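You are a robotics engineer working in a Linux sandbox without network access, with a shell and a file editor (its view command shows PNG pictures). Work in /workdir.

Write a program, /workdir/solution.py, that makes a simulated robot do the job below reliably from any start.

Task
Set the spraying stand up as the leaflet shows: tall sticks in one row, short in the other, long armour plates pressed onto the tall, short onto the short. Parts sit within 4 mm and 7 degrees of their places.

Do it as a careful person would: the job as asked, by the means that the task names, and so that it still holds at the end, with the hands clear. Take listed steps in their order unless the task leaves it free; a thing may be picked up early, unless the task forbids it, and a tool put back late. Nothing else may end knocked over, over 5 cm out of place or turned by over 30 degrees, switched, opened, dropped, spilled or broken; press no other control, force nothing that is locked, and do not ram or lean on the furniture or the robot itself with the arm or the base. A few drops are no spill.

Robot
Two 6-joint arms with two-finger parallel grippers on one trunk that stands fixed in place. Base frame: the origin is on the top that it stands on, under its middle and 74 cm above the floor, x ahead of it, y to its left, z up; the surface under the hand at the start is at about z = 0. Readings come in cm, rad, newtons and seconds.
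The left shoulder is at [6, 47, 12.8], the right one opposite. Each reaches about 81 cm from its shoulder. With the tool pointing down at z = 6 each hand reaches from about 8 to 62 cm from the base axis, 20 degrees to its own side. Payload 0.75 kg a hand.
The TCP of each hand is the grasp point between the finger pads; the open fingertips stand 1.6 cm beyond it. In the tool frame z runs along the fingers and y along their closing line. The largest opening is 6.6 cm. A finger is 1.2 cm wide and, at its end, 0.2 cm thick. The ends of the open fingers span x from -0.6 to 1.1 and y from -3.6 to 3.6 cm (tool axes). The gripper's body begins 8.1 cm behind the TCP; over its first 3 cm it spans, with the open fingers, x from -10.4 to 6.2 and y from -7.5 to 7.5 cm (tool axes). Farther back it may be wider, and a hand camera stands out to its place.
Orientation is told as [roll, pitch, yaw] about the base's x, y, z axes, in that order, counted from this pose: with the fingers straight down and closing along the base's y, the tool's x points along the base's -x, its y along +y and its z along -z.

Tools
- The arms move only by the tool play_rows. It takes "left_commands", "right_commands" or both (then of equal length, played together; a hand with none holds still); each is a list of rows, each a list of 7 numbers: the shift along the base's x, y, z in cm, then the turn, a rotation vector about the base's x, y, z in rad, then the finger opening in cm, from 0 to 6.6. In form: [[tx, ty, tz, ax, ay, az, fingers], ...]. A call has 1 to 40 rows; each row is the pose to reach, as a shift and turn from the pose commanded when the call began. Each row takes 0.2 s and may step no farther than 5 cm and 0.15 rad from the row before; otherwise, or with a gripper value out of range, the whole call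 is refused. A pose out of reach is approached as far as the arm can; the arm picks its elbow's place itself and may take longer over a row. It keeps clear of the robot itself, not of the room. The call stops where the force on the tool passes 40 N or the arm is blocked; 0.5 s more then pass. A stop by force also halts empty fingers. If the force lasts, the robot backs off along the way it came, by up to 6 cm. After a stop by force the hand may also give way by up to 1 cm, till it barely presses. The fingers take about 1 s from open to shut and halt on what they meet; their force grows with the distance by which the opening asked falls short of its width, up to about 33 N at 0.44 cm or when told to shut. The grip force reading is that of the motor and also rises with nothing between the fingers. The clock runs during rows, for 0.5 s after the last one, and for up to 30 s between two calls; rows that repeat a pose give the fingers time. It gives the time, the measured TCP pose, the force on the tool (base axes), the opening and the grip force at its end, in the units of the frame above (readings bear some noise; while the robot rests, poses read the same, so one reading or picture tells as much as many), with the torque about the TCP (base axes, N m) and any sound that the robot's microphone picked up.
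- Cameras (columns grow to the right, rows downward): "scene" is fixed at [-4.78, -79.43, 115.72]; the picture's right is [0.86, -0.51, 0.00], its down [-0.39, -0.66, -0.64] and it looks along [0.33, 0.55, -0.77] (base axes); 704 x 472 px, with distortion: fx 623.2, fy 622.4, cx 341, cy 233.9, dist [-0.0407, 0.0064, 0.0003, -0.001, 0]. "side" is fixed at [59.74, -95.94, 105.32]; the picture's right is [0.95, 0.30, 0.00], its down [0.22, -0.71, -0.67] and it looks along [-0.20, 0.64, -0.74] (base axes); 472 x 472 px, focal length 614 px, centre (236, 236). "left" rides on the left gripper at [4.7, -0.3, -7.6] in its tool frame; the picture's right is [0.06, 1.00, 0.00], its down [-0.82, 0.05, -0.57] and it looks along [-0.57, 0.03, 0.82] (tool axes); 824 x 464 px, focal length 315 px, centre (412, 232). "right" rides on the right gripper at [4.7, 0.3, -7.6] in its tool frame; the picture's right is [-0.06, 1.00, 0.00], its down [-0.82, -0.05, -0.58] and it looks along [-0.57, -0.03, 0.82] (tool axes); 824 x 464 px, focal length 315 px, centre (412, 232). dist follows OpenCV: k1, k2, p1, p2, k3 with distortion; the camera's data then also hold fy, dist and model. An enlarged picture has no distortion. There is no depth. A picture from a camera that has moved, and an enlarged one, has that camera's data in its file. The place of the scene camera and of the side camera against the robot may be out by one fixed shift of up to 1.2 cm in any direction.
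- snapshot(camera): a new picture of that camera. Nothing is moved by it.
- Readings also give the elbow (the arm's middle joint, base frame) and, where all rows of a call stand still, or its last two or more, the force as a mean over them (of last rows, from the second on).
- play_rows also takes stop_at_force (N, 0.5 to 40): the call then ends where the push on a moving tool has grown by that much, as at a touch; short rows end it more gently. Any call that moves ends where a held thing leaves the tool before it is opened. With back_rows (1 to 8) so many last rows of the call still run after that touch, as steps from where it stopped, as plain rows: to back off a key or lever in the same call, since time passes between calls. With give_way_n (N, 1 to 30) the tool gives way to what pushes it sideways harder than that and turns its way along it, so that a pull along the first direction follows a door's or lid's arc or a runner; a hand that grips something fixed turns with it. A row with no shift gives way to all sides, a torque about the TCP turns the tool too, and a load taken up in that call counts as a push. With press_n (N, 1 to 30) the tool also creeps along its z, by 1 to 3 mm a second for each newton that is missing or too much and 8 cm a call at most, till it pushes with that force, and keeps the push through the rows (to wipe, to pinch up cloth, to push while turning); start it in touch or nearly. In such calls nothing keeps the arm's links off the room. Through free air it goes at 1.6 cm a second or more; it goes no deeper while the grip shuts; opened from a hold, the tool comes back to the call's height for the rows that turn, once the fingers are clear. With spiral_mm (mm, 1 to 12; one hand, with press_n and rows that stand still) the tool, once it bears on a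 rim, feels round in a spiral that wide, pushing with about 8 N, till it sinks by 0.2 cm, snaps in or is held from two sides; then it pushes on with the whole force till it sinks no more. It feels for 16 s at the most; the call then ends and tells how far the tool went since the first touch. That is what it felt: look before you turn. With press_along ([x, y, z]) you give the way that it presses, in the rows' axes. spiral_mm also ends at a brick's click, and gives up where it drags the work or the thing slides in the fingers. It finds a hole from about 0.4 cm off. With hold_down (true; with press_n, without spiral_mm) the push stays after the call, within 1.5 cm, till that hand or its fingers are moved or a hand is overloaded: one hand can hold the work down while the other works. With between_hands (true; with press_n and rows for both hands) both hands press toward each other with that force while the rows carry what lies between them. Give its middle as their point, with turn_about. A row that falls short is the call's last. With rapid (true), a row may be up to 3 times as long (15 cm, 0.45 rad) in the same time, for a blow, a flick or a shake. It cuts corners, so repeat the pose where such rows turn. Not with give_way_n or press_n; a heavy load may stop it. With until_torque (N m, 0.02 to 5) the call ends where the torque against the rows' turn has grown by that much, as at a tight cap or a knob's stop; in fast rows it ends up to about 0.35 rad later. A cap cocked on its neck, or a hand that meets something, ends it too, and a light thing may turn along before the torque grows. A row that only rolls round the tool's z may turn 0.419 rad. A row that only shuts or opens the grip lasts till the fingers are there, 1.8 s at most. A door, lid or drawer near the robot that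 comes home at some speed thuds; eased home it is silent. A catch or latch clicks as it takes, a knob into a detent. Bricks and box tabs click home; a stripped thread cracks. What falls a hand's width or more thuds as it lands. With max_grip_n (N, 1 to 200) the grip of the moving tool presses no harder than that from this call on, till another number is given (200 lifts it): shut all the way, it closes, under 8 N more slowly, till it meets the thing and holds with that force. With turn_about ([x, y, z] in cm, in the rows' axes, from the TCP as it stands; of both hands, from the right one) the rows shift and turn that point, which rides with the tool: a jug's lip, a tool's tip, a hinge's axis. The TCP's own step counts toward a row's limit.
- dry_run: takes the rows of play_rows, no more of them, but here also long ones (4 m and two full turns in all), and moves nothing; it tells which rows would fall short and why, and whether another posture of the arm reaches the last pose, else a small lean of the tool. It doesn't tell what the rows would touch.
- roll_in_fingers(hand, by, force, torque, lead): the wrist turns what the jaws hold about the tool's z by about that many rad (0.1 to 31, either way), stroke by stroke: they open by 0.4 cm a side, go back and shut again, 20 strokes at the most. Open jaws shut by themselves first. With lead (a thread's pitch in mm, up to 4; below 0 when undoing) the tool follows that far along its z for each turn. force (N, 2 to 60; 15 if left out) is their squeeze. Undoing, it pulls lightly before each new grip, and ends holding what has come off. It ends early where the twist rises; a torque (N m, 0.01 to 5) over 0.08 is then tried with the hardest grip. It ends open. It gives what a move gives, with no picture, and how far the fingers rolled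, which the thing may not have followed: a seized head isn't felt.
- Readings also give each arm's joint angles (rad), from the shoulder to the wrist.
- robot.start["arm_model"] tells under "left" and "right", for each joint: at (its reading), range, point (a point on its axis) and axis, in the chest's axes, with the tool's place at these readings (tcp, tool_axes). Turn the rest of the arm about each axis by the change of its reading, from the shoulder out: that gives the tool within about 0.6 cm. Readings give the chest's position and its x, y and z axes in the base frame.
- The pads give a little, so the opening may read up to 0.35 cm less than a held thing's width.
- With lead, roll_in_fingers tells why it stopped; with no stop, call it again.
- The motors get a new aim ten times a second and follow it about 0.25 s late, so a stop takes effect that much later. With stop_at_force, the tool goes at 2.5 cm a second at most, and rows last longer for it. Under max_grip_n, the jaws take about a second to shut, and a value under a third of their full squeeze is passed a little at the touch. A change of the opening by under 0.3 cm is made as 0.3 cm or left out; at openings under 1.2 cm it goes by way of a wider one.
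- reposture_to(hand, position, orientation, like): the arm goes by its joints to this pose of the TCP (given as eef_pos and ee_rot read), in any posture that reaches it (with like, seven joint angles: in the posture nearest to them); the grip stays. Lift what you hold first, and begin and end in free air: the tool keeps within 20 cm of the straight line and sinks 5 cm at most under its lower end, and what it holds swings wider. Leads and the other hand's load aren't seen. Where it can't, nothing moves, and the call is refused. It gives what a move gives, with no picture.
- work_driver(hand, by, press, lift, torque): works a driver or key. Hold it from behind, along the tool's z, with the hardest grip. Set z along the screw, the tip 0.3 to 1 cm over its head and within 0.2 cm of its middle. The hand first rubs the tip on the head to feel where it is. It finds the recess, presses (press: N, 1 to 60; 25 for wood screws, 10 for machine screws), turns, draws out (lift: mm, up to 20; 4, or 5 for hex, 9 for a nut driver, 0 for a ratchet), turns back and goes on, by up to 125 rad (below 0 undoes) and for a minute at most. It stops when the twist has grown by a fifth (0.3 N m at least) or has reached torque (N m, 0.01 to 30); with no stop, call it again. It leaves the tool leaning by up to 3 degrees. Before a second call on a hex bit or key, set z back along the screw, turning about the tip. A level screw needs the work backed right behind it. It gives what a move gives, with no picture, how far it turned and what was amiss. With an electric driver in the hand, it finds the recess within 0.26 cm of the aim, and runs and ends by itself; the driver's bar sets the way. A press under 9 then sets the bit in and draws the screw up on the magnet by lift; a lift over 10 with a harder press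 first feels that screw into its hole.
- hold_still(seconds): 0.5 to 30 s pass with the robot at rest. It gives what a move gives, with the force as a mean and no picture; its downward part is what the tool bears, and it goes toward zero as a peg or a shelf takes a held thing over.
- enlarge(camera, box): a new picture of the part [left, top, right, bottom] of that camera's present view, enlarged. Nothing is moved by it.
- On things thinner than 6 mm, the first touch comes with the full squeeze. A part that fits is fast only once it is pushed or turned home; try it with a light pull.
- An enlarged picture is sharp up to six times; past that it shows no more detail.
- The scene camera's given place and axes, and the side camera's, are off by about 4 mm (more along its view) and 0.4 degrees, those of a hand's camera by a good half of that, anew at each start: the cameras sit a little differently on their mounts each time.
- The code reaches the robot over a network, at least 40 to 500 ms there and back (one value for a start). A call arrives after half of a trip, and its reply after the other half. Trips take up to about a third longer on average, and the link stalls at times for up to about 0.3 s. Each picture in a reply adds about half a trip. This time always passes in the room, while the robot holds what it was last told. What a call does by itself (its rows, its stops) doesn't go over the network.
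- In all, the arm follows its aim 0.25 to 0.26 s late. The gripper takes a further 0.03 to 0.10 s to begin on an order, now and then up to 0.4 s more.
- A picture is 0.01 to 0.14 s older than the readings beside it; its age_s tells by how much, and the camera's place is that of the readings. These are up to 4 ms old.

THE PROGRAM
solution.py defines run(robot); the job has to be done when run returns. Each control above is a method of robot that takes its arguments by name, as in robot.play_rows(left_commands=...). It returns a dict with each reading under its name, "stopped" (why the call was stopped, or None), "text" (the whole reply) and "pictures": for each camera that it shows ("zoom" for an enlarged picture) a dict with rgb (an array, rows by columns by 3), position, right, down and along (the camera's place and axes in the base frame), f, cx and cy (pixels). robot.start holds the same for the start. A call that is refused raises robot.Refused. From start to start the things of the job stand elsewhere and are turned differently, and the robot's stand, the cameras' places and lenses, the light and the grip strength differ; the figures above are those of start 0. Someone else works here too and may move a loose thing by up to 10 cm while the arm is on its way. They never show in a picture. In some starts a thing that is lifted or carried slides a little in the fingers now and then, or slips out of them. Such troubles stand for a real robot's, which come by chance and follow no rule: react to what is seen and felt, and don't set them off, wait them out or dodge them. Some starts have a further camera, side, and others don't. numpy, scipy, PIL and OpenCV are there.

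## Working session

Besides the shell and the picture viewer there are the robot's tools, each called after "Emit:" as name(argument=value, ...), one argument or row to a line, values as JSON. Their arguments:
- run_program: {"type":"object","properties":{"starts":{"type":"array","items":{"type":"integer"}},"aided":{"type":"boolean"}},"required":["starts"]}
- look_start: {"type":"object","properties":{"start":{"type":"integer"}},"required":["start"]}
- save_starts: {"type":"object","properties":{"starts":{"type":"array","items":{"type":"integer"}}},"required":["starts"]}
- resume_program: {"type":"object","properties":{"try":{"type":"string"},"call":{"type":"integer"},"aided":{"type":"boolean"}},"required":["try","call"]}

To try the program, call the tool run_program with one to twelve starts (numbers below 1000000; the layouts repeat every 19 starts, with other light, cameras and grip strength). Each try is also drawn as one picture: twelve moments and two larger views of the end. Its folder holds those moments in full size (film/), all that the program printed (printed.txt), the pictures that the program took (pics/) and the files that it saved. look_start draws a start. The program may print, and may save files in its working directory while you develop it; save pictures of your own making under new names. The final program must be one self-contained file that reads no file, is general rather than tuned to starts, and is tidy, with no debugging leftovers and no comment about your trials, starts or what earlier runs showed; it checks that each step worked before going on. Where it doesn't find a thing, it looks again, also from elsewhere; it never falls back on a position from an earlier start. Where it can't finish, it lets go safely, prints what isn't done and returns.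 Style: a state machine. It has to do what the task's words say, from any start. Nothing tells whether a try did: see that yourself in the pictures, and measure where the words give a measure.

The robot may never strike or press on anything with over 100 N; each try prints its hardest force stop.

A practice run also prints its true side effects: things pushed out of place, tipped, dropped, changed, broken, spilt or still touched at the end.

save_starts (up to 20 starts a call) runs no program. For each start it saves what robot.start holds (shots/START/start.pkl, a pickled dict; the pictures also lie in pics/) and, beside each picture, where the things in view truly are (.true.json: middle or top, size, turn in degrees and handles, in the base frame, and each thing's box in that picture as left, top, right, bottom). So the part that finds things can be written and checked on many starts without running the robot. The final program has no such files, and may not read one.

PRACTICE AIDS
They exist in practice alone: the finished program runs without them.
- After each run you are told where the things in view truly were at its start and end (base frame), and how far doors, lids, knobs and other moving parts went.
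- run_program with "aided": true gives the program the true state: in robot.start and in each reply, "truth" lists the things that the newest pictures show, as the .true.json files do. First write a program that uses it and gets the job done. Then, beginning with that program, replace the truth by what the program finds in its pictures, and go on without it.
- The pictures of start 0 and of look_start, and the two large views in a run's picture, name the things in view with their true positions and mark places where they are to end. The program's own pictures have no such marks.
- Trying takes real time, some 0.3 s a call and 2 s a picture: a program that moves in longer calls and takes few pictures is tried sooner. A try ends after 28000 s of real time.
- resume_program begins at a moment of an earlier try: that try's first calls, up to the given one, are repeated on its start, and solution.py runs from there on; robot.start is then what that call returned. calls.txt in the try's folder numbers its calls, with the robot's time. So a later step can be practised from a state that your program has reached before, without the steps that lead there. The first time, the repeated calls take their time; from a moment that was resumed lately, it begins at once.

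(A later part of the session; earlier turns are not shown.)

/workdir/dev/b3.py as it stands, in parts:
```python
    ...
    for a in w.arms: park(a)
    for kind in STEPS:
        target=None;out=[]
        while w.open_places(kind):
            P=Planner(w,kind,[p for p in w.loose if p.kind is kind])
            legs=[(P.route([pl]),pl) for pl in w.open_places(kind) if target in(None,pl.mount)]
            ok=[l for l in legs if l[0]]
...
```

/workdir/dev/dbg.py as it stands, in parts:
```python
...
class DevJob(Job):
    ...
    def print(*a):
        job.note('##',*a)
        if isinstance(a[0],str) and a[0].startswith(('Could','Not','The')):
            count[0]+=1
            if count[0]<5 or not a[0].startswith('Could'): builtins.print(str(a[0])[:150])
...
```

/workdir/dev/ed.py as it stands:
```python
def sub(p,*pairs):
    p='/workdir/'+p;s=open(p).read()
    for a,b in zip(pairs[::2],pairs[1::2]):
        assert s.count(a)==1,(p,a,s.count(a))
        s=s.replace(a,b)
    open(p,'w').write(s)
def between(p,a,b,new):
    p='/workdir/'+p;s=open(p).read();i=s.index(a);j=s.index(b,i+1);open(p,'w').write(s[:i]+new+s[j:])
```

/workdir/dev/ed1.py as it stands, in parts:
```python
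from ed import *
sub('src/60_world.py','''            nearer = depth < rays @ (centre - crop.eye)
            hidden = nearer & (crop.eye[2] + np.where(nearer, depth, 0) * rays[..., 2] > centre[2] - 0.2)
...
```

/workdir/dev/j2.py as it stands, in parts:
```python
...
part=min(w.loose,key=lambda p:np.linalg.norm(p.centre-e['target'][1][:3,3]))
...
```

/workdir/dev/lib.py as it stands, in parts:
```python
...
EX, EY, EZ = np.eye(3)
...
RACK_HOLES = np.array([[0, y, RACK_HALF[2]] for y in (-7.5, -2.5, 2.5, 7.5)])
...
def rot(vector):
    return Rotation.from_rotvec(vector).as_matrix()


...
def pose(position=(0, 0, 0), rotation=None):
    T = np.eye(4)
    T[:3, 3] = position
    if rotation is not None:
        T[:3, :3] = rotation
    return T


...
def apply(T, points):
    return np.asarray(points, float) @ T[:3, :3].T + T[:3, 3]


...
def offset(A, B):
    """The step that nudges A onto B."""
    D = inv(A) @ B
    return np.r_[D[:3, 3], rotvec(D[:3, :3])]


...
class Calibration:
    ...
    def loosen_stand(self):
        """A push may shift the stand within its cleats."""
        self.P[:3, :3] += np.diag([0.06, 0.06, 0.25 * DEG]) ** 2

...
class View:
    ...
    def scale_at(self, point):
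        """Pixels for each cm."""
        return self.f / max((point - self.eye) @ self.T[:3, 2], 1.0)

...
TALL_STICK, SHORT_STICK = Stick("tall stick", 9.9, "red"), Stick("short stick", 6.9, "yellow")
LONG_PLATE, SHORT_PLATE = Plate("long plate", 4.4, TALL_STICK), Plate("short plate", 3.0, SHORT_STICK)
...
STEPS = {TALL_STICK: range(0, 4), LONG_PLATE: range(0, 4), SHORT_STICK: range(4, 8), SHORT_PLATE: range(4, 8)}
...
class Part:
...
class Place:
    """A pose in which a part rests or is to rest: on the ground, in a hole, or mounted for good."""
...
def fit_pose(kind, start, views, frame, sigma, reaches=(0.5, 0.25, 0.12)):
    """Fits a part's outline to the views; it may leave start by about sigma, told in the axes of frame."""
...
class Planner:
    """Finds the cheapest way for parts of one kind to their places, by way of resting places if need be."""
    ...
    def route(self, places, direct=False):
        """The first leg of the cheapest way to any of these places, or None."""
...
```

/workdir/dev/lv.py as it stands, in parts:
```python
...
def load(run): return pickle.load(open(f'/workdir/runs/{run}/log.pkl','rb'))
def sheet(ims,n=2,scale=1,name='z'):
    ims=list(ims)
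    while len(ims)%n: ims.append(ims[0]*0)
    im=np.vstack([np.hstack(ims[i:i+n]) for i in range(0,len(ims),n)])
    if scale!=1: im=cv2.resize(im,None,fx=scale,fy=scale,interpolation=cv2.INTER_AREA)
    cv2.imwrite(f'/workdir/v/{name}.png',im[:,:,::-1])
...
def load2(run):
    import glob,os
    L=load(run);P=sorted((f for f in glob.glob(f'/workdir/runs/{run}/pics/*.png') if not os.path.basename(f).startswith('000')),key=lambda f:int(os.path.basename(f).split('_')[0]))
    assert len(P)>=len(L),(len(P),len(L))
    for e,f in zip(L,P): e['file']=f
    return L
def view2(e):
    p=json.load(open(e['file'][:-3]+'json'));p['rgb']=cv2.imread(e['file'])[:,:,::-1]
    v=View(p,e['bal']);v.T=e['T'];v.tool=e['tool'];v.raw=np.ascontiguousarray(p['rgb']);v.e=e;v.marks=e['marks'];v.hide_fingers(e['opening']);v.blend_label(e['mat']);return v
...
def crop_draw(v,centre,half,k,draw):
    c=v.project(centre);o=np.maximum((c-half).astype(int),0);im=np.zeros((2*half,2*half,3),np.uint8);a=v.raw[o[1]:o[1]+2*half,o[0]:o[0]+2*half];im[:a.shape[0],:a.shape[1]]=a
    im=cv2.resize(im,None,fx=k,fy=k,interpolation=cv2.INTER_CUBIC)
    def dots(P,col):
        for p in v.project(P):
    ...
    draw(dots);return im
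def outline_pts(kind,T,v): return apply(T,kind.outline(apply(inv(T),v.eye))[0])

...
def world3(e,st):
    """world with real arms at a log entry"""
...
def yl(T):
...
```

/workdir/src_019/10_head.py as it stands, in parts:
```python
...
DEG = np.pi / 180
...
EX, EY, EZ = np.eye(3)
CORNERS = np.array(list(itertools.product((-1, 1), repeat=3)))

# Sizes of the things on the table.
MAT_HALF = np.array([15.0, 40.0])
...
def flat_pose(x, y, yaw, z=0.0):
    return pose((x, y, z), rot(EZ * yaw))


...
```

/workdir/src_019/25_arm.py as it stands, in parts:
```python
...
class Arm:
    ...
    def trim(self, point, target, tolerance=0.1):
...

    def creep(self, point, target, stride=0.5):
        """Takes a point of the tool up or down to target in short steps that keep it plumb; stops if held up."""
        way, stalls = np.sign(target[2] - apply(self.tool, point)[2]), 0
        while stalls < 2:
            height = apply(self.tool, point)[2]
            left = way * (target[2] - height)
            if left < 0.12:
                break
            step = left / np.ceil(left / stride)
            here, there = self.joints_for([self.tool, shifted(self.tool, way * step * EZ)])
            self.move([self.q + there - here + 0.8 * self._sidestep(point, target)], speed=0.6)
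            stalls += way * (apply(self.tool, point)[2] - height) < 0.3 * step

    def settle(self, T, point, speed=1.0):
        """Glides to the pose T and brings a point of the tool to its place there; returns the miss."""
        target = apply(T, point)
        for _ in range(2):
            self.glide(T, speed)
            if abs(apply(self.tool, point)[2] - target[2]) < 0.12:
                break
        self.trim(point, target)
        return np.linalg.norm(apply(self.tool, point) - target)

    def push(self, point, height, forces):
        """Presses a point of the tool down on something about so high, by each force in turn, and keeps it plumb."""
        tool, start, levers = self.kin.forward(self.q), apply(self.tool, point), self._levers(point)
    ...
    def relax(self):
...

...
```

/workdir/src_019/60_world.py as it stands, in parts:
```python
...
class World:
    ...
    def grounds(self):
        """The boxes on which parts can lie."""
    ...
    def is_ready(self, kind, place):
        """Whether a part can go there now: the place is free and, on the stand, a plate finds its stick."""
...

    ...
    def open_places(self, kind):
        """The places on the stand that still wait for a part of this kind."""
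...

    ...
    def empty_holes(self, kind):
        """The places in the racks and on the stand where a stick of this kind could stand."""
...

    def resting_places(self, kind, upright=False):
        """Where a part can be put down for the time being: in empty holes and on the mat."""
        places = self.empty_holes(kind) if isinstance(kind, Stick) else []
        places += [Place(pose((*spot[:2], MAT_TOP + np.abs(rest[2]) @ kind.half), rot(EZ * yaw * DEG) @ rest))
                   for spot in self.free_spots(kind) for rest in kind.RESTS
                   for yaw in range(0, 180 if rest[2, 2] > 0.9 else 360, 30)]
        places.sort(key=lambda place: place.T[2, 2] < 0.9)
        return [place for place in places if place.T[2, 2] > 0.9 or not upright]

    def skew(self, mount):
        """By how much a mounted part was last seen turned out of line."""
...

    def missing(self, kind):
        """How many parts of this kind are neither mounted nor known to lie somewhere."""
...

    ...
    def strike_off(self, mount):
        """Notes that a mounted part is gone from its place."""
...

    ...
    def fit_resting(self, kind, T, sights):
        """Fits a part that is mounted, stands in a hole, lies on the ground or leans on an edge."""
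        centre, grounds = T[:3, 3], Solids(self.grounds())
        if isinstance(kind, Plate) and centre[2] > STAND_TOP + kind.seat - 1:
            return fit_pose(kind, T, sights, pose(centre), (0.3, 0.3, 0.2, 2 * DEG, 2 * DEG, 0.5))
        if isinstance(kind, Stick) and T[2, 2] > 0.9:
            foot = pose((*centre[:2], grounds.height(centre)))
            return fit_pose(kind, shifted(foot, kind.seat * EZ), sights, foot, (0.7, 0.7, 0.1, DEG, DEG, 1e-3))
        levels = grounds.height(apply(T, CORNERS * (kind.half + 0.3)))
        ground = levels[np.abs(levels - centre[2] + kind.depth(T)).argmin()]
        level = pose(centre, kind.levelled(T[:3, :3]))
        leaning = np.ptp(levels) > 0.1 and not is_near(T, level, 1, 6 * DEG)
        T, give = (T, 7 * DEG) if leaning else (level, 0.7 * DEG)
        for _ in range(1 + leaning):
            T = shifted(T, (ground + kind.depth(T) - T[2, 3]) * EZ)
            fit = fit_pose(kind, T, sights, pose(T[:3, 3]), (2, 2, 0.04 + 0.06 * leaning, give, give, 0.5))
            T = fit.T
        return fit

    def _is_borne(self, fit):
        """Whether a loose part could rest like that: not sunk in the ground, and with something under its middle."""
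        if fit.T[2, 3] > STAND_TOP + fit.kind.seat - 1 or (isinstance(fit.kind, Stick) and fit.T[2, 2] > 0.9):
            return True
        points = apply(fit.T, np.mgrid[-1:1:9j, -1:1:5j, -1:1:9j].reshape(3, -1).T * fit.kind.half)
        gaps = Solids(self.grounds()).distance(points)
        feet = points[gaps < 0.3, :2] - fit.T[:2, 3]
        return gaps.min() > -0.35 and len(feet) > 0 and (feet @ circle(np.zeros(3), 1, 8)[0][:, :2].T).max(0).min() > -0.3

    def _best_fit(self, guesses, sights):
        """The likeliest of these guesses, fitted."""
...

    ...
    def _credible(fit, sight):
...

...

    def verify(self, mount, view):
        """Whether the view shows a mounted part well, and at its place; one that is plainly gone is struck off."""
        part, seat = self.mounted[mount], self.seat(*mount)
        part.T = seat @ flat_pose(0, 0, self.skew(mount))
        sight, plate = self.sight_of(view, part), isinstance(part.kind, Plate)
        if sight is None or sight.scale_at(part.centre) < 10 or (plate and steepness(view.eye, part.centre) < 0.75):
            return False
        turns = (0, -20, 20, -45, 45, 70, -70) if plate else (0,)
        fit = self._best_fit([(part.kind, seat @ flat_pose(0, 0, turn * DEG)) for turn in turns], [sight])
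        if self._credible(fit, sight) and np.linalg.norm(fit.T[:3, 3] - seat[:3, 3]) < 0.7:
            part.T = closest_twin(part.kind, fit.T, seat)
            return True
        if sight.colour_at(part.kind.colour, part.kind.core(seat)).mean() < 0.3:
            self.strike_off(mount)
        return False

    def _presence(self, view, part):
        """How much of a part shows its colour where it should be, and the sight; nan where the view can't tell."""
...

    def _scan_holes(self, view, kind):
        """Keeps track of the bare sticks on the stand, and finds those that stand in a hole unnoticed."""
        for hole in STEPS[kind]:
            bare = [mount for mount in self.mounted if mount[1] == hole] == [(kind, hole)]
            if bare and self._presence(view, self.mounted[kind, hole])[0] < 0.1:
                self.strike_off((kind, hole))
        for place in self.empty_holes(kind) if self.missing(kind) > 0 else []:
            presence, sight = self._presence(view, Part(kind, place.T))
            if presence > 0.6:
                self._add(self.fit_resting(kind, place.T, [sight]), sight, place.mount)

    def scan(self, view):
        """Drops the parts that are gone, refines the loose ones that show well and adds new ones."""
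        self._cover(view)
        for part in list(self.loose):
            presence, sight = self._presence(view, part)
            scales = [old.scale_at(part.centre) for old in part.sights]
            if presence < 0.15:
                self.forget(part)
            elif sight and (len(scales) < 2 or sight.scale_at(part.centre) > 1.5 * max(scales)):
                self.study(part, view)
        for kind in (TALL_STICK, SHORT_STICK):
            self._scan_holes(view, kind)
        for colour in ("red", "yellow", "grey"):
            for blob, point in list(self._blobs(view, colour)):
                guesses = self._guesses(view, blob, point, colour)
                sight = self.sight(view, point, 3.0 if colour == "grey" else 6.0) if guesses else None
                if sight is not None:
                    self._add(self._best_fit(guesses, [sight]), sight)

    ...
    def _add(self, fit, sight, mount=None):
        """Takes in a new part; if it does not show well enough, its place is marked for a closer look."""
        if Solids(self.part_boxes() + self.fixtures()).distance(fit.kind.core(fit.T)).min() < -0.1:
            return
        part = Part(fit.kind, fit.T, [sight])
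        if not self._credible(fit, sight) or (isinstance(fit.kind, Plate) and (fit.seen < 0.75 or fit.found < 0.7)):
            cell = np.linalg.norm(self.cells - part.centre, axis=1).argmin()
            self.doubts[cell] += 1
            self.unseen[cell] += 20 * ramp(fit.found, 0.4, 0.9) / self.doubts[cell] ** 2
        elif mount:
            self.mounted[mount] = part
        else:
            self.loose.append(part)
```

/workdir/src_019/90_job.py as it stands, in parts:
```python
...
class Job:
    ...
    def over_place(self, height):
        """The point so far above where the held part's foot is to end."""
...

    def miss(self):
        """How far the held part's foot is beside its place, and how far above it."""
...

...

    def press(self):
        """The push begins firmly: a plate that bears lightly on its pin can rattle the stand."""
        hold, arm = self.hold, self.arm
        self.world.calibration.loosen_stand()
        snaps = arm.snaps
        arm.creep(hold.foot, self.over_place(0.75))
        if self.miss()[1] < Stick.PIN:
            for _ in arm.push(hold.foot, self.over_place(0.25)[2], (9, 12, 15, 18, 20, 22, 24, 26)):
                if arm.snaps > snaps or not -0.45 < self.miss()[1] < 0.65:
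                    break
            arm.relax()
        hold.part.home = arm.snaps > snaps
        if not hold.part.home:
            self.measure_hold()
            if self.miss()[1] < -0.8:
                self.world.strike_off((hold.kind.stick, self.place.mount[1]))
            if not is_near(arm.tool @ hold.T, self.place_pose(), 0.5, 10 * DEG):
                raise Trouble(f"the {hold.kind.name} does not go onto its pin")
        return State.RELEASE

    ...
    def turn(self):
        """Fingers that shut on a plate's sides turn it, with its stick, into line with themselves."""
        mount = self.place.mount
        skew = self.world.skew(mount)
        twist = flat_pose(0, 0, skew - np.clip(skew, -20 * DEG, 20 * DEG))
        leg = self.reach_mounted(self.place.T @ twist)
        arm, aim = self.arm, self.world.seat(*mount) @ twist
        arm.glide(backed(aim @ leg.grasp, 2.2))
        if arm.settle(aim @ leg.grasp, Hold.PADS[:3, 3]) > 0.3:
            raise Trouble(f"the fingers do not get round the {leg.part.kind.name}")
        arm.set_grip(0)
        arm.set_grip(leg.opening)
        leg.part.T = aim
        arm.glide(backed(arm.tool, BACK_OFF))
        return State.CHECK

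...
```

```bash
cd /workdir/dev; cat > p30.py <<'EOF'
from ed import *
between('src/90_job.py','    def press(self):','        hold.part.home = arm.snaps > snaps\n        if not','''    def press(self):
        """The plate is tried lightly on its pin, and eased again, before it is loaded."""
        hold, arm = self.hold, self.arm
        self.world.calibration.loosen_stand()
        snaps = arm.snaps
        for height in (0.0, 1.1, 0.0):
            if arm.snaps == snaps:
                arm.creep(hold.foot, self.over_place(height))
        if arm.snaps == snaps and self.miss()[1] < 0.8:
            for _ in arm.push(hold.foot, self.over_place(0.25)[2], (6, 9, 12, 15, 18, 20, 22, 24, 26)):
                if arm.snaps > snaps or not -0.45 < self.miss()[1] < 0.65:
                    break
            arm.relax()
''')
sub('src/25_arm.py','''            step = left / np.ceil(left / stride)
''','''            step = left / np.ceil(left / stride) + 0.2 * (stalls > 0 and left > 0.45)
''','''            stalls += way * (apply(self.tool, point)[2] - height) < 0.3 * step
''','''            stalls = 0 if way * (apply(self.tool, point)[2] - height) > 0.3 * step else stalls + 1
''')
EOF
python3 p30.py; diff ../src_018/90_job.py ../src/90_job.py; cat e1.py | head -60; ls ../runs | tail -80 | tr '\n' ' '
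```

```text
196c196
<                 if not part.home and part.failures < 2:
---
>                 if not part.home and part.failures < self.MAX_FAILURES - 1:
307c307
<             if np.isfinite(reach.best[0, 0]) and world.is_free(hold.kind, place.T):
---
>             if np.isfinite(reach.best[0, 0]) and world.is_ready(hold.kind, place):
318c318
<         if not is_near(before, hold.T, 0.8, 8 * DEG) or not self.world.is_free(hold.kind, place.T):
---
>         if not is_near(before, hold.T, 0.8, 8 * DEG) or not self.world.is_ready(hold.kind, place):
345a346
>         """The plate is tried lightly on its pin, and eased again, before it is loaded."""
349,354c350,357
<         arm.creep(hold.foot, self.over_place(0.3))
<         for force in arm.push(hold.foot, (3, 6, 9, 12, 14, 16, 18, 20, 22, 24, 26)):
<             height = self.miss()[1]
<             if arm.snaps > snaps or height < -0.45 or (force >= 6 and height > 0.65):
<                 break
<         arm.relax()
---
>         for height in (0.0, 1.1, 0.0):
>             if arm.snaps == snaps:
>                 arm.creep(hold.foot, self.over_place(height))
>         if arm.snaps == snaps and self.miss()[1] < 0.8:
>             for _ in arm.push(hold.foot, self.over_place(0.25)[2], (6, 9, 12, 15, 18, 20, 22, 24, 26)):
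>                 if arm.snaps > snaps or not -0.45 < self.miss()[1] < 0.65:
>                     break
>             arm.relax()
357a361,362
>             if self.miss()[1] < -0.8:
>                 self.world.strike_off((hold.kind.stick, self.place.mount[1]))
403,404d407
<         mount = self.place.mount
<         part = self.world.mounted[mount]
406c409
<         arm, snaps = self.arm, self.arm.snaps
---
>         arm, part, seat, snaps = self.arm, leg.part, self.world.seat(*self.place.mount), self.arm.snaps
408c411
<         tool = self.world.seat(*mount) @ leg.grasp
---
>         tool, top = seat @ leg.grasp, apply(seat, part.kind.half * EZ)
410,411c413,416
<         tool = shifted(tool, apply(self.world.seat(*mount), part.kind.half * EZ) - apply(tool, tip))
<         if arm.settle(shifted(tool, 0.7 * EZ), tip) > 0.3:
---
>         arm.glide(shifted(tool, top + 1.4 * EZ - apply(tool, tip)), speed=1.0)
>         arm.trim(tip, top)
>         arm.creep(tip, top + 0.6 * EZ)
>         if np.linalg.norm((apply(arm.tool, tip) - top)[:2]) > 0.35:
413,415c418,419
<         arm.glide(shifted(tool, 0.2 * EZ), speed=0.5)
<         for _ in arm.push(tip, range(4, 37, 4)):
<             if arm.snaps > snaps or apply(arm.tool, tip)[2] < apply(tool, tip)[2] - 0.6:
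---
>         for _ in arm.push(tip, top[2] + 0.2, range(8, 37, 4)):
>             if arm.snaps > snaps or apply(arm.tool, tip)[2] < top[2] - 0.6:
from lv import *
import multiprocessing as mp,collections
# fresh detection of plates in single views vs truth
RUNS=[(f'018_start{n}',n) for n in (21,22,24,25,26,27,28,29,30,33,35,36)]
def one(a):
    run,st,i,e=a;v=view2(e);w=world2(e);W=to_true(e,st);out=[]
    w.loose=[p for p in w.loose if isinstance(p.kind,Stick)]
    T=[t for t in (e['truth'] or []) if 'plate' in t['name'] and t['centre'][2]<5]
    w._cover=lambda v:None;w.scan(v);got=[p for p in w.loose if isinstance(p.kind,Plate)];used=set()
    for t in T:
        c=apply(inv(W),t['centre']);sc=v.scale_at(c)
        near=[p for p in got if np.linalg.norm(p.centre-c)<1.2]
        s=w.sight(v,c,3.0);vis=s is not None and s.shows(c+CORNERS*[1.6,1.6,.6]).mean()>.99
        if near:
            p=near[0];used.add(p);tilt=np.degrees(np.arccos(p.T[2,2]));yaw=np.degrees(np.arctan2(p.T[1,0],p.T[0,0]))
            r='kind' if p.kind.name!=tname(t) else 'att' if abs(tilt-t['tilt'])>15 else 'pose' if abs((yaw-t['yaw']+90)%180-90)>6 or np.linalg.norm(p.centre-c)>.5 else 'ok'
            if r=='ok' and t['tilt']==90: r='ok+' if np.sin(np.arctan2(p.T[1,2],p.T[0,2])-np.radians(t['yaw']))>0 else 'ok-'
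            out.append((run,i,r,sc,t['tilt'],tuple(t['centre']),p.kind.name,p.T))
        elif vis and sc>6: out.append((run,i,'miss',sc,t['tilt'],tuple(t['centre']),tname(t),pose(c)))
    for p in got:
        if p not in used and not any(np.linalg.norm(apply(W,p.centre)-t[1])<1.2 for t in truth(st)): out.append((run,i,'phantom',v.scale_at(p.centre),-1,tuple(p.centre.round(1)),p.kind.name,p.T))
    return out
def show(rows,name='z',n=6):
    ims=[];C={}
    for run,i,r,sc,tilt,c,k,T in rows:
        C.setdefault(run,None);C[run]=C[run] or load2(run);v=view2(C[run][i]);h=int(max(3.6*sc,25))
        im=cv2.resize(crop_draw(v,T[:3,3],h,max(1,round(110/h)),lambda d:d(outline_pts(KINDS[k],T,v),(0,255,0)) if r!='miss' else None),(220,220))
        cv2.putText(im,f'{run[-2:]} {i} {r} s{sc:.0f} t{tilt} {k[0]}',(2,12),0,0.42,(255,0,255),1,cv2.LINE_AA);ims.append(im)
    sheet(ims,n,name=name)
if __name__=='__main__':
    jobs=[]
    for run,st in RUNS:
        L=load2(run);jobs+=[(run,st,i,e) for i,e in enumerate(L) if e['marks'] and not e['hold'] and i>=12 and i%2 and e['truth'] is not None]
    with mp.Pool(2) as P: R=sum(P.map(one,jobs,8),[])
    pickle.dump(R,open('/workdir/v/e1.pkl','wb'))
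    for lo,hi in((6,9),(9,14),(14,99)):
        for name,f in(('flat',lambda t:t==0),('tilt',lambda t:0<t<60),('side',lambda t:t>=60),('ph',lambda t:t<0)):
            print(lo,hi,name,dict(collections.Counter(r[2][:2] if r[2][:2]=='ok' else r[2] for r in R if lo<=r[3]<hi and f(r[4]))))
    S=collections.defaultdict(collections.Counter)
    for r in R:
        if r[2] in('ok+','ok-'): S[r[0][-2:],r[5]][r[2]]+=1
    print({k:(v['ok+'],v['ok-']) for k,v in S.items()})
002_start0 003_start0 004_start0 004_start19 005_start0 005_start3 005_start9 006_start0 006_start3 007_start0 008_start3 009_start3 010_start3 011_start3 012_start3 013_start0 013_start6 014_start0 014_start6 015_start0 015_start6 016_start1 016_start2 016_start3 016_start5 016_start6 016_start9 017_start6 017_start9 018_start21 018_start22 018_start24 018_start25 018_start26 018_start27 018_start28 018_start29 018_start30 018_start33 018_start35 018_start36 019_start37 019_start38 019_start39 019_start41 019_start42 019_start44 019_start46 019_start48 019_start50 019_start51 020_start42 021_start42 022_start42 023_start42 024_start21 024_start24 024_start26 024_start29 024_start33 024_start38 024_start41 024_start42 024_start44 024_start5 025_start42 026_start29 027_start42 
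```

```bash
cd /workdir/runs; grep -n -B3 -A3 "do not get" 01[89]_*/trace.txt 024_*/trace.txt | cut -c1-230 | head -60; cat ../dev/j1.py ../dev/j2.py ../dev/g3.py
```

```text
024_start21/trace.txt-70-RELEASE>CHECK call 367-369 look 55 t 814.1 cpu 0.0 
024_start21/trace.txt-71-CHECK>CHOOSE call 369-370 look 56 t None cpu 0.3 [-0.02 -0.    0.09 -0.18  0.36 -4.75]True
024_start21/trace.txt-72-CHOOSE>TURN call 370-370 look 56 t None cpu 0.0 
024_start21/trace.txt:73:## Could not turn a mounted plate into line: the fingers do not get round the long plate
024_start21/trace.txt-74-TURN>RECOVER call 370-375 look 57 t 822.4 cpu 0.2 
024_start21/trace.txt-75-RECOVER>CHOOSE call 375-378 look 58 t None cpu 0.2 
024_start21/trace.txt-76-CHOOSE>TURN call 378-378 look 58 t None cpu 0.0 
--
024_start42/trace.txt-29-SEARCH>CHOOSE call 59-61 look 26 t None cpu 1.8 [0, 0, 0, 0]
024_start42/trace.txt-30-CHOOSE>APPROACH call 61-61 look 26 t None cpu 2.4 right tall stick [43.72 14.99  6.2 ] up[0.   0.01 1.  ] w1.2 -> 0 cost 4.6 z[ 0.36  0.63 -0.69]
024_start42/trace.txt-31-APPROACH>GRIP call 61-64 look 27 t None cpu 0.5 
024_start42/trace.txt:32:## Could not close the fingers on the part: the fingers do not get down to the tall stick
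024_start42/trace.txt-33-GRIP>RECOVER call 64-69 look 28 t 163.7 cpu 0.1 
024_start42/trace.txt-34-RECOVER>CHOOSE call 69-72 look 29 t None cpu 0.2 
024_start42/trace.txt-35-CHOOSE>APPROACH call 72-72 look 29 t None cpu 0.1 left tall stick [43.89 30.06  6.15] up[0. 0. 1.] w1.2 -> 0 cost 4.7 z[-0.36 -0.62 -0.7 ]
--
024_start5/trace.txt-66-RELEASE>CHECK call 334-336 look 54 t 679.6 cpu 0.0 
024_start5/trace.txt-67-CHECK>CHOOSE call 336-337 look 55 t None cpu 0.8 [-0.16 -0.04 -0.14  0.87 -0.89  3.94]True
024_start5/trace.txt-68-CHOOSE>TURN call 337-337 look 55 t None cpu 0.0 
024_start5/trace.txt:69:## Could not turn a mounted plate into line: the fingers do not get round the long plate
024_start5/trace.txt-70-TURN>RECOVER call 337-346 look 56 t 696.7 cpu 0.2 
024_start5/trace.txt-71-RECOVER>CHOOSE call 346-349 look 57 t None cpu 0.4 
024_start5/trace.txt-72-CHOOSE>TURN call 349-349 look 57 t None cpu 0.0 
from lv import *
run,k=sys.argv[1],int(sys.argv[2]);st=int(run.split('start')[1]);L=load2(run);e=L[k];v=view2(e);w,a=world3(e,st)
part=min(w.loose,key=lambda p:np.linalg.norm(p.centre-e['target'][1][:3,3]))
print('study',w.study(part,v),part.centre,part.T[2,:3]);w.scan(v)
print([(p.kind.name,p.centre,p.T[2,:3]) for p in w.loose if p.kind is part.kind])
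for p in [p for p in w.loose if p.kind is part.kind]:
    l=Planner(w,p.kind,[p]).route(w.open_places(p.kind));print(p.centre,l and (l.cost,l.arm.name,l.width,yl(p.T@l.grasp)))
sheet([crop_draw(v,part.centre,90,3,lambda d:d(outline_pts(part.kind,part.T,v),(255,0,255)))],1)
f=[i for i,x in enumerate(L) if any(np.linalg.norm(T[:2,3]-(36.26,-.26))<1 for n,T in x['loose'])];print(f[:1],f[-1:])
from lv import *
run,k=sys.argv[1],int(sys.argv[2]);st=int(run.split('start')[1]);L=load2(run);e=L[k];v=view2(e);w,a=world3(e,st)
part=min(w.loose,key=lambda p:np.linalg.norm(p.centre-e['target'][1][:3,3]))
s=w.sight_of(v,part);print(s is None)
G=[(part.kind,part.T)]
for blob,point in w._blobs(v,'grey',part):
    if np.linalg.norm(point-part.centre)<2: G+=w._guesses(v,blob,point,'grey')
for kd,T in G:
    f=w.fit_resting(kd,T,[s]);print(kd.name,f.T[:3,3],f.T[2,:3],f'{f.seen:.2f} {f.found:.2f} mis {kd.mismatch(s,f.T):.2f}',w._is_borne(f),kd.shows_in(s,f.T),f"{s.colour_at('grey',kd.core(f.T)).mean():.2f}")
sheet([np.dstack([s.masks[m] for m in ('grey','wood','free')]).astype(np.uint8),np.clip(s.rgb,0,255).astype(np.uint8) if s.rgb.max()<256 else (s.rgb/256).astype(np.uint8)],2,2)
print(e['bal'])
from lv import *
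C=pickle.load(open(f'/workdir/runs/{sys.argv[1]}/calls.pkl','rb'));lo,hi=int(sys.argv[2]),int(sys.argv[3]);pat=sys.argv[4];last=set()
for i in range(lo,hi):
    f,k,r=C[i];h='left' if 'left_commands' in k else 'right'
    s=set((t['name'][0]+t['name'].split()[-1][0],*t['centre'],t['tilt'])+((t['yaw'],) if 'plate' in t['name'] else ()) for t in r['truth'] or [] if any(p in t['name'] for p in pat.split(',')))
    print(i,f[:4],h[0],r.get('t'),r.get(h+'_eef_pos',''),r.get(h+'_force',''),r.get(h+'_opening',''),r.get('heard',''),r['stopped'] or '',sorted(s-last) if i>lo else '');last=s
```

```bash
cd /workdir/dev; cat > k1.py <<'EOF'
from lv import *
for run,lo,hi in (('024_start21',370,375),('024_start42',64,69),('024_start5',337,346)):
    C=pickle.load(open(f'/workdir/runs/{run}/calls.pkl','rb'));print(run)
    for i in range(lo,hi):
        f,k,r=C[i]
        if f!='play_rows': print(i,f);continue
        h='left' if 'left_commands' in k else 'right';R=np.array(k[h+'_commands'])
        print(i,len(R),R[-1],np.array(r[h+'_eef_pos']),r[h+'_force'],r['stopped'])
EOF
python3 k1.py
```

```text
024_start21
370 3 [ 0.9   0.4  -0.37 -0.07  0.06  0.06  3.3 ] [44.07 -4.01 17.12] [-9.6, -9.4, -3.9] None
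371 snapshot
372 7 [-0.28  0.85 -3.69 -0.02  0.02 -0.    3.3 ] [43.75 -2.89 13.89] [2.1, 1.6, 2.1] None
373 8 [ 0.13  0.86 -1.88  0.   -0.    0.    3.3 ] [43.94 -2.12 11.95] [-0.6, 0.2, 2.8] None
374 3 [ 0.05  0.04  0.01  0.   -0.    0.    3.3 ] [43.9  -1.97 11.6 ] [0.2, 0.0, 0.4] None
024_start42
64 4 [ 0.97  1.71 -0.97  0.03 -0.01  0.01  2.7 ] [42.83 12.43  9.44] [-7.6, -10.7, -1.0] None
65 snapshot
66 8 [ 0.85  1.52 -1.27  0.    0.   -0.    2.7 ] [43.9  13.96  8.22] [-5.3, -8.6, 1.3] None
67 3 [-0.21 -0.3  -0.16 -0.01  0.01  0.    2.7 ] [43.6  13.74  7.36] [0.9, 0.5, 0.2] None
68 3 [ 0.17  0.21  0.29  0.02 -0.01 -0.    2.7 ] [43.74 13.84  7.59] [-5.8, -7.9, -1.1] None
024_start5
337 19 [-6.82 50.28  7.95  0.71 -0.63 -1.5   3.3 ] [32.08 46.8  25.14] [5.2, 0.0, 3.7] None
338 16 [ 7.02 39.25 -7.62 -0.14  0.19  1.54  3.3 ] [39.3  -7.78 16.68] [-9.0, -10.3, -5.5] None
339 snapshot
340 4 [-0.23 -0.41 -1.5   0.01 -0.02  0.    3.3 ] [39.21 -8.19 14.09] [10.3, 12.5, 2.5] None
341 6 [ 0.14  0.18 -2.42 -0.    0.    0.    3.3 ] [39.38 -7.99 12.48] [5.9, 7.0, 2.6] None
342 3 [ 0.2   0.24  0.21  0.   -0.   -0.    3.3 ] [39.39 -7.93 12.74] [-6.8, -7.9, -3.1] None
343 3 [-0.07 -0.09  0.   -0.    0.    0.    3.3 ] [39.37 -7.94 12.72] [-1.7, -2.3, 0.2] None
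344 3 [-0.  -0.   0.  -0.  -0.  -0.   3.3] [39.36 -8.04 12.75] [-3.0, -3.3, -2.8] None
345 3 [ 0.01  0.01 -0.    0.   -0.    0.    3.3 ] [39.34 -8.01 12.83] [-4.4, -6.5, -1.7] None
```

```bash
cd /workdir/dev; cat > p31.py <<'EOF'
from ed import *
sub('src/25_arm.py','''        self.trim(point, target)
        return np.linalg.norm(apply(self.tool, point) - target)
''','''        self.trim(point, target)
        if abs(apply(self.tool, point)[2] - target[2]) > 0.22:
            self.creep(point, target)
        return np.linalg.norm(apply(self.tool, point) - target)
''')
sub('src/90_job.py','Hold.PADS[:3, 3]) > 0.3:','Hold.PADS[:3, 3]) > 0.4:')
sub('src/60_world.py','''        levels = grounds.height(apply(T, CORNERS * (kind.half + 0.3)))
''','''        levels = grounds.height(apply(T, LATTICE * (kind.half + 0.4)))
''','''        points = apply(fit.T, np.mgrid[-1:1:9j, -1:1:5j, -1:1:9j].reshape(3, -1).T * fit.kind.half)
''','''        points = apply(fit.T, LATTICE * fit.kind.half)
''','''        turns = (0, -20, 20, -45, 45, 70, -70) if plate else (0,)
        fit = self._best_fit([(part.kind, seat @ flat_pose(0, 0, turn * DEG)) for turn in turns], [sight])
''','''        fit = self._fit_seated(part.kind, seat, sight)
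''','''    def verify(self, mount, view):''','''    def _fit_seated(self, kind, seat, sight):
        """Fits a part that stands in a hole or sits on a pin, however it is turned there."""
        turns = (0, -20, 20, -45, 45, 70, -70) if isinstance(kind, Plate) else (0,)
        return self._best_fit([(kind, seat @ flat_pose(0, 0, turn * DEG)) for turn in turns], [sight])

    def verify(self, mount, view):''')
between('src/60_world.py','    def _scan_holes(self, view, kind):','    def scan(self, view):','''    def _scan_seats(self, view):
        """Keeps track of the bare sticks on the stand, and finds parts that got into a hole or onto a pin unnoticed."""
        for kind, hole in list(self.mounted):
            bare = isinstance(kind, Stick) and sum(other == hole for _, other in self.mounted) == 1
            if bare and self._presence(view, self.mounted[kind, hole])[0] < 0.1:
                self.strike_off((kind, hole))
        for kind in [kind for kind in STEPS if self.missing(kind) > 0]:
            for place in self.empty_holes(kind) if isinstance(kind, Stick) else self.open_places(kind):
                presence, sight = self._presence(view, Part(kind, place.T))
                if presence > (0.6 if place.in_hole else 0.4) and self.is_ready(kind, place):
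                    self._add(self._fit_seated(kind, place.T, sight), sight, place.mount)

''')
sub('src/60_world.py','''        for kind in (TALL_STICK, SHORT_STICK):
            self._scan_holes(view, kind)
''','''        self._scan_seats(view)
''')
sub('src/10_head.py','''CORNERS = np.array(list(itertools.product((-1, 1), repeat=3)))
''','''CORNERS = np.array(list(itertools.product((-1, 1), repeat=3)))
LATTICE = np.mgrid[-1:1:9j, -1:1:5j, -1:1:9j].reshape(3, -1).T
''')
EOF
python3 p31.py; grep -n "empty_holes" ../src/*.py; ./build.sh; python3 j1.py 024_start38 68; python3 j2.py 024_start38 68
```

```text
../src/60_world.py:82:    def empty_holes(self, kind):
../src/60_world.py:90:        places = self.empty_holes(kind) if isinstance(kind, Stick) else []
../src/60_world.py:284:            for place in self.empty_holes(kind) if isinstance(kind, Stick) else self.open_places(kind):
study True [48.84 31.85  1.15] [0.   0.56 0.83]
[('long plate', array([48.84, 31.84,  1.12]), array([0.01, 0.56, 0.83])), ('long plate', array([36.26, -0.26,  2.07]), array([0.08, 0.73, 0.68]))]
[48.84 31.84  1.12] (np.float64(5.901049465446167), 'left', np.float64(4.4), '71/-26')
[36.26 -0.26  2.07] None
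[46] [68]
False
long plate [48.84 31.84  1.1 ] [0.02 0.56 0.83] 1.00 0.99 mis -0.13 True True 1.00
long plate [48.94 31.9   0.65] [-0.  0.  1.] 1.00 0.49 mis 0.50 True False 1.00
long plate [49.01 31.77  0.65] [-0.  0. -1.] 1.00 0.48 mis 0.79 True False 1.00
long plate [48.95 31.91  0.65] [-0.    0.01  1.  ] 1.00 0.49 mis 0.40 True False 1.00
long plate [49.05 31.75  0.65] [-0.  0. -1.] 1.00 0.42 mis 0.81 True False 1.00
long plate [48.91 32.02  0.91] [-0.  1.  0.] 1.00 0.44 mis 0.90 True False 1.00
long plate [48.88 31.87  0.9 ] [-0. -1.  0.] 1.00 0.39 mis 0.95 True False 1.00
long plate [48.93 32.08  0.91] [0.   1.   0.01] 1.00 0.56 mis 0.76 True False 1.00
long plate [48.93 32.07  0.91] [ 0.   -1.   -0.01] 1.00 0.63 mis 0.76 True False 1.00
long plate [48.88 31.96  1.45] [-0.   -0.01  1.  ] 1.00 0.67 mis 0.17 False True 1.00
long plate [48.92 31.92  1.46] [-0.    0.01 -1.  ] 1.00 0.77 mis 0.42 False False 1.00
long plate [48.88 31.97  1.45] [-0.   -0.01  1.  ] 1.00 0.58 mis 0.22 False True 1.00
long plate [48.92 31.92  1.46] [-0.    0.01 -1.  ] 1.00 0.77 mis 0.42 False False 1.00
long plate [48.88 32.23  1.71] [-0.    1.    0.01] 1.00 0.62 mis 0.57 False False 1.00
long plate [48.88 32.24  1.71] [-0.   -1.   -0.01] 1.00 0.85 mis 0.59 False False 1.00
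long plate [48.98 32.    1.7 ] [ 0.  1. -0.] 1.00 0.28 mis 0.71 False False 1.00
long plate [48.87 32.15  1.7 ] [ 0. -1. -0.] 1.00 0.45 mis 0.73 False False 1.00
long plate [48.75 31.65  0.89] [0.04 0.24 0.97] 1.00 0.69 mis 0.31 False False 1.00
long plate [48.75 31.65  0.89] [0.04 0.24 0.97] 1.00 0.69 mis 0.31 False False 1.00
long plate [48.87 31.84  1.32] [-0.16 -0.42 -0.89] 1.00 0.86 mis 0.39 False False 1.00
long plate [48.87 31.84  1.32] [-0.16 -0.42 -0.89] 1.00 0.86 mis 0.39 False False 1.00
long plate [48.67 31.5   1.25] [ 0.12  0.96 -0.25] 1.00 0.72 mis 0.62 True False 1.00
long plate [48.67 31.5   1.25] [ 0.12  0.96 -0.25] 1.00 0.72 mis 0.62 True False 1.00
long plate [48.72 31.73  1.08] [ 0.13 -0.96  0.26] 1.00 0.53 mis 0.91 True False 1.00
long plate [48.72 31.73  1.08] [ 0.13 -0.96  0.26] 1.00 0.53 mis 0.91 True False 1.00
long plate [48.84 31.84  1.1 ] [0.01 0.56 0.83] 1.00 1.00 mis -0.13 True True 1.00
long plate [48.88 31.84  1.33] [-0.15 -0.43 -0.89] 1.00 0.87 mis 0.38 False False 1.00
long plate [48.84 31.85  1.15] [0.   0.56 0.83] 1.00 1.00 mis -0.14 True True 1.00
long plate [48.87 31.84  1.34] [-0.15 -0.43 -0.89] 1.00 0.87 mis 0.38 False False 1.00
long plate [48.78 31.66  1.22] [-0.01 -0.88  0.47] 1.00 0.78 mis 0.27 True False 1.00
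long plate [48.89 31.85  1.41] [-0.14  0.72 -0.68] 1.00 0.89 mis 0.43 False False 1.00
[ 0.02 -0.08  4.53]
```

```bash
cd /workdir/dev; cat > p32.py <<'EOF'
from ed import *
between('src/60_world.py','    def empty_holes(self, kind):','        places += [Place(pose((*spot','''    def holes_for(self, kind):
        """The open places of this kind on the stand and, for a stick, those in the racks."""
        holes = [hole for rack in self.racks.values() for hole in apply(rack, RACK_HOLES) if isinstance(kind, Stick)]
        places = [Place(pose(hole + kind.seat * EZ), in_hole=True) for hole in holes] + self.open_places(kind)
        return [place for place in places if self.is_ready(kind, place)]

    def resting_places(self, kind, upright=False):
        """Where a part can be put down for the time being: in empty holes and on the mat."""
        places = [Place(place.T, in_hole=True) for place in self.holes_for(kind) if isinstance(kind, Stick)]
''')
sub('src/60_world.py','''        for kind in [kind for kind in STEPS if self.missing(kind) > 0]:
            for place in self.empty_holes(kind) if isinstance(kind, Stick) else self.open_places(kind):
                presence, sight = self._presence(view, Part(kind, place.T))
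                if presence > (0.6 if place.in_hole else 0.4) and self.is_ready(kind, place):
''','''        for kind in STEPS:
            for place in self.holes_for(kind) if self.missing(kind) > 0 else []:
                presence, sight = self._presence(view, Part(kind, place.T))
                if presence > (0.6 if isinstance(kind, Stick) else 0.4):
''','''        if not self._credible(fit, sight) or (isinstance(fit.kind, Plate) and (fit.seen < 0.75 or fit.found < 0.7)):
''','''        vague = isinstance(fit.kind, Plate) and (fit.seen < 0.75 or fit.found < 0.7 or not self._is_borne(fit))
        if vague or not self._credible(fit, sight):
''')
EOF
python3 p32.py; ./build.sh; cat > k2.py <<'EOF'
from lv import *
run=sys.argv[1];st=int(run.split('start')[1]);L=load2(run)
for k in map(int,sys.argv[2:]):
    e=L[k];v=view2(e);w,a=world3(e,st);n=len(w.loose);old=set(w.loose);om=set(w.mounted);w.scan(v)
    print(k,e['state'],[(p.kind.name,p.centre,p.T[2,:3]) for p in w.loose if p not in old],[(m[0].name,m[1],w.skew(m)/DEG) for m in w.mounted if m not in om],[w.missing(k) for k in STEPS])
EOF
python3 k2.py 024_start38 44 45; grep -n "DROP" -A12 ../runs/019_start46/trace.txt | cut -c1-170 | sed -n 14,45p
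```

```text
44 CARRY [] [] [0, 1, 0, 0]
45 ALIGN [] [] [0, 1, 0, 0]
--
49:## DROP
50-## Could not line the part up just above its place: the long plate does not show in the fingers
51-ALIGN>RECOVER call 172-173 look 54 t None cpu 0.0  hold [0.24 0.02 1.57] found 0.95 seen 1.00 miss [0.4  3.49]
52-RECOVER>CHOOSE call 173-175 look 55 t None cpu 0.2 
53-CHOOSE>SEARCH call 175-175 look 55 t None cpu 0.0 
54-SEARCH>CHOOSE call 175-177 look 56 t None cpu 0.3 [0, 1, 0, 0]
55-CHOOSE>SEARCH call 177-177 look 56 t None cpu 0.0 
56-SEARCH>CHOOSE call 177-179 look 57 t None cpu 1.3 [0, 1, 0, 0]
57-CHOOSE>SEARCH call 179-179 look 57 t None cpu 0.0 
58-SEARCH>CHOOSE call 179-181 look 58 t None cpu 0.3 [0, 1, 0, 0]
59-CHOOSE>SEARCH call 181-181 look 58 t None cpu 0.0 
60-SEARCH>CHOOSE call 181-184 look 59 t None cpu 1.7 [0, 1, 0, 0]
61-CHOOSE>SEARCH call 184-184 look 59 t None cpu 0.0 
```

```bash
cd /workdir/dev; python3 k2.py 019_start46 54 55 56 57 58 59 60 61; for s in 37 39 41 42 48 50 51; do echo "== $s"; grep -n "DROP\|Could\|Not done" ../runs/019_start$s/trace.txt | cut -c1-130 | head -9; done
```

```text
54 RECOVER [] [] [0, 1, 0, 0]
55 SEARCH [] [] [0, 1, 0, 0]
56 SEARCH [] [] [0, 1, 0, 0]
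57 SEARCH [] [] [0, 1, 0, 0]
58 SEARCH [] [] [0, 1, 0, 0]
59 SEARCH [] [] [0, 1, 0, 0]
60 SEARCH [] [] [0, 1, 0, 0]
61 SEARCH [] [] [0, 1, 0, 0]
== 37
35:## DROP
36:## Could not bring the part over its place: the tall stick does not show in the fingers
65:## Could not close the fingers on the part: the long plate is not where it was
87:## DROP
88:## Could not bring the part over its place: the long plate does not show in the fingers
134:## DROP
135:## Could not bring the part over its place: the short stick does not show in the fingers
223:## Could not press a plate onto its stick: the short plate does not go onto its pin
228:## Could not press a plate onto its stick: the short plate does not go onto its pin
== 39
30:## DROP
31:## Could not line the part up just above its place: the tall stick does not show in the fingers
40:## Could not decide which part goes where next: no tall stick is in sight and in reach
43:## Could not decide which part goes where next: no tall stick is in sight and in reach
46:## Could not decide which part goes where next: no tall stick is in sight and in reach
49:## Could not decide which part goes where next: no tall stick is in sight and in reach
52:## Could not decide which part goes where next: no tall stick is in sight and in reach
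54:## Not done: tall stick 4, long plate 1, long plate 2, long plate 3, long plate 4, short stick 1, short stick 2, short stick 3,
== 41
6:## DROP
7:## Could not line the part up just above its place: the short plate does not show in the fingers
46:## DROP
47:## Could not line the part up just above its place: the long plate does not show in the fingers
66:## Could not decide which part goes where next: no tall stick is in sight and in reach
102:## Could not press a plate onto its stick: the long plate does not go onto its pin
107:## Could not press a plate onto its stick: the long plate does not go onto its pin
115:## Could not decide which part goes where next: no tall stick is in sight and in reach
142:## Could not decide which part goes where next: no tall stick is in sight and in reach
== 42
57:## DROP
58:## Could not bring the part over its place: the tall stick does not show in the fingers
91:## Could not decide which part goes where next: no tall stick is in sight and in reach
163:## DROP
164:## Could not bring the part over its place: the long plate does not show in the fingers
180:## Could not press a plate onto its stick: the long plate does not go onto its pin
185:## Could not press a plate onto its stick: the long plate does not go onto its pin
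221:## Could not decide which part goes where next: no tall stick is in sight and in reach
254:## Could not decide which part goes where next: no tall stick is in sight and in reach
== 48
6:## DROP
79:## DROP
80:## Could not line the part up just above its place: the long plate does not show in the fingers
95:## DROP
96:## Could not line the part up just above its place: the short stick does not show in the fingers
141:## Could not close the fingers on the part: the short stick is not where it was
148:## Could not line the part up just above its place: the short stick does not show in the fingers
151:## Could not bring the part over its place: the short stick does not show in the fingers
154:## Could not bring the part over its place: the short stick does not show in the fingers
== 50
30:## DROP
31:## Could not line the part up just above its place: the tall stick does not show in the fingers
52:## Could not close the fingers on the part: the tall stick is not where it was
87:## Could not decide which part goes where next: no tall stick is in sight and in reach
90:## Could not decide which part goes where next: no tall stick is in sight and in reach
93:## Could not decide which part goes where next: no tall stick is in sight and in reach
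96:## Could not decide which part goes where next: no tall stick is in sight and in reach
98:## Not done: tall stick 1, tall stick 3, long plate 1, long plate 2, long plate 3, long plate 4, short stick 1, short stick 2, 
== 51
42:## DROP
43:## Could not line the part up just above its place: the tall stick does not show in the fingers
57:## DROP
58:## Could not bring the part over its place: the tall stick does not show in the fingers
69:## Could not decide which part goes where next: no tall stick is in sight and in reach
74:## Could not decide which part goes where next: no tall stick is in sight and in reach
77:## Could not decide which part goes where next: no tall stick is in sight and in reach
82:## Could not decide which part goes where next: no tall stick is in sight and in reach
84:## Not done: tall stick 3, long plate 1, long plate 2, long plate 3, long plate 4, short stick 1, short stick 2, short stick 3,
```

```bash
cd /workdir/dev; cat > k3.py <<'EOF'
from lv import *
L=load2('019_start46');ims=[]
for k in (54,55,56,58,60,61):
    e=L[k];v=view2(e);w,a=world3(e,46)
    print(k,[(t['centre'],t['tilt'],t['yaw']) for t in e['truth'] if 'long' in t['name'] and t['centre'][2]>5])
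    for place in w.holes_for(LONG_PLATE):
        p,s=w._presence(v,Part(LONG_PLATE,place.T));x=''
        if p>.2:
            f=w._fit_seated(LONG_PLATE,place.T,s);x=f'{offset(place.T,f.T)} {f.seen:.2f} {f.found:.2f} {w._credible(f,s)} {s.scale_at(f.T[:3,3]):.0f}'
            ims.append(crop_draw(v,place.T[:3,3],75,2,lambda d:d(outline_pts(LONG_PLATE,f.T,v),(255,0,255))))
        print('  ',place.mount[1],f'{p:.2f}',x)
sheet(ims,3)
EOF
python3 k3.py
```

```text
54 [([44.5, 2.8, 11.4], 42, -87.0), ([44.2, -2.3, 11.2], 0, 90.0)]
   0 0.07 
   1 0.06 
   3 0.82 [ 0.14  0.38  0.18 -0.    0.01  1.22] 1.00 0.27 False 29
55 [([44.5, 2.8, 11.4], 42, -87.0), ([44.2, -2.3, 11.2], 0, 90.0)]
   0 nan 
   1 nan 
   3 nan 
56 [([44.5, 2.8, 11.4], 42, -87.0), ([44.2, -2.3, 11.2], 0, 90.0)]
   0 nan 
   1 nan 
   3 nan 
58 [([44.5, 2.8, 11.4], 42, -87.0), ([44.2, -2.3, 11.2], 0, 90.0)]
   0 0.00 
   1 0.07 
   3 1.00 [-0.06 -0.2  -0.02 -0.08  0.01 -0.07] 0.79 0.47 False 14
60 [([44.5, 2.8, 11.4], 42, -87.0), ([44.2, -2.3, 11.2], 0, 90.0)]
   0 nan 
   1 nan 
   3 nan 
61 [([44.5, 2.8, 11.4], 42, -87.0), ([44.2, -2.3, 11.2], 0, 90.0)]
   0 nan 
   1 nan 
   3 nan 
```

```bash
cd /workdir/dev; cat > p33.py <<'EOF'
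from ed import *
sub('src/60_world.py','''            return fit_pose(kind, T, sights, pose(centre), (0.3, 0.3, 0.2, 2 * DEG, 2 * DEG, 0.5))
''','''            give = 2 * DEG if T[2, 2] > 0.98 else 8 * DEG
            return fit_pose(kind, T, sights, pose(centre), (0.3, 0.3, 0.2, give, give, 0.5))
''','''    def _fit_seated(self, kind, seat, sight):
        """Fits a part that stands in a hole or sits on a pin, however it is turned there."""
        turns = (0, -20, 20, -45, 45, 70, -70) if isinstance(kind, Plate) else (0,)
        return self._best_fit([(kind, seat @ flat_pose(0, 0, turn * DEG)) for turn in turns], [sight])
''','''    def _fit_seated(self, kind, seat, sight, rolls=(0,)):
        """Fits a part that stands in a hole or sits on a pin, however it is turned there."""
        angles = itertools.product((0, -20, 20, -45, 45, 70, -70), rolls) if isinstance(kind, Plate) else [(0, 0)]
        return self._best_fit([(kind, seat @ pose(rotation=rot(EZ * turn * DEG) @ rot(EX * roll * DEG)))
                               for turn, roll in angles], [sight])
''','''                    self._add(self._fit_seated(kind, place.T, sight), sight, place.mount)
''','''                    fit = self._fit_seated(kind, place.T, sight, (0, -20, 20, -40, 40))
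                    self._add(fit, sight, place.mount if fit.T[2, 2] > 0.98 else None)
''')
EOF
python3 p33.py; ./build.sh; python3 k2.py 019_start46 54 58; cat > k4.py <<'EOF'
from lv import *
run=sys.argv[1];st=int(run.split('start')[1]);L=load2(run)
e=L[int(sys.argv[2])];v=view2(e);w,a=world3(e,st);old=set(w.loose);w.scan(v)
for p in [p for p in w.loose if p not in old]:
    l=Planner(w,p.kind,[p]).route(w.holes_for(p.kind));print(p.centre,l and (l.cost,l.arm.name,l.width,yl(p.T@l.grasp),l.place.mount,l.place.T[:3,3]))
EOF
python3 k4.py 019_start46 54
```

```text
54 RECOVER [] [] [0, 1, 0, 0]
58 SEARCH [] [] [0, 1, 0, 0]
```

```bash
cd /workdir/dev; sed -i 's/w._fit_seated(LONG_PLATE,place.T,s)/w._fit_seated(LONG_PLATE,place.T,s,(0,-20,20,-40,40))/' k3.py; python3 k3.py | grep -v nan
```

```text
54 [([44.5, 2.8, 11.4], 42, -87.0), ([44.2, -2.3, 11.2], 0, 90.0)]
   0 0.07 
   1 0.06 
   3 0.82 [ 0.14  0.38  0.18 -0.    0.01  1.22] 1.00 0.27 False 29
55 [([44.5, 2.8, 11.4], 42, -87.0), ([44.2, -2.3, 11.2], 0, 90.0)]
56 [([44.5, 2.8, 11.4], 42, -87.0), ([44.2, -2.3, 11.2], 0, 90.0)]
58 [([44.5, 2.8, 11.4], 42, -87.0), ([44.2, -2.3, 11.2], 0, 90.0)]
   0 0.00 
   1 0.07 
   3 1.00 [ 0.02 -0.39  0.04  0.5  -0.06 -0.1 ] 0.76 0.82 False 14
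60 [([44.5, 2.8, 11.4], 42, -87.0), ([44.2, -2.3, 11.2], 0, 90.0)]
61 [([44.5, 2.8, 11.4], 42, -87.0), ([44.2, -2.3, 11.2], 0, 90.0)]
```

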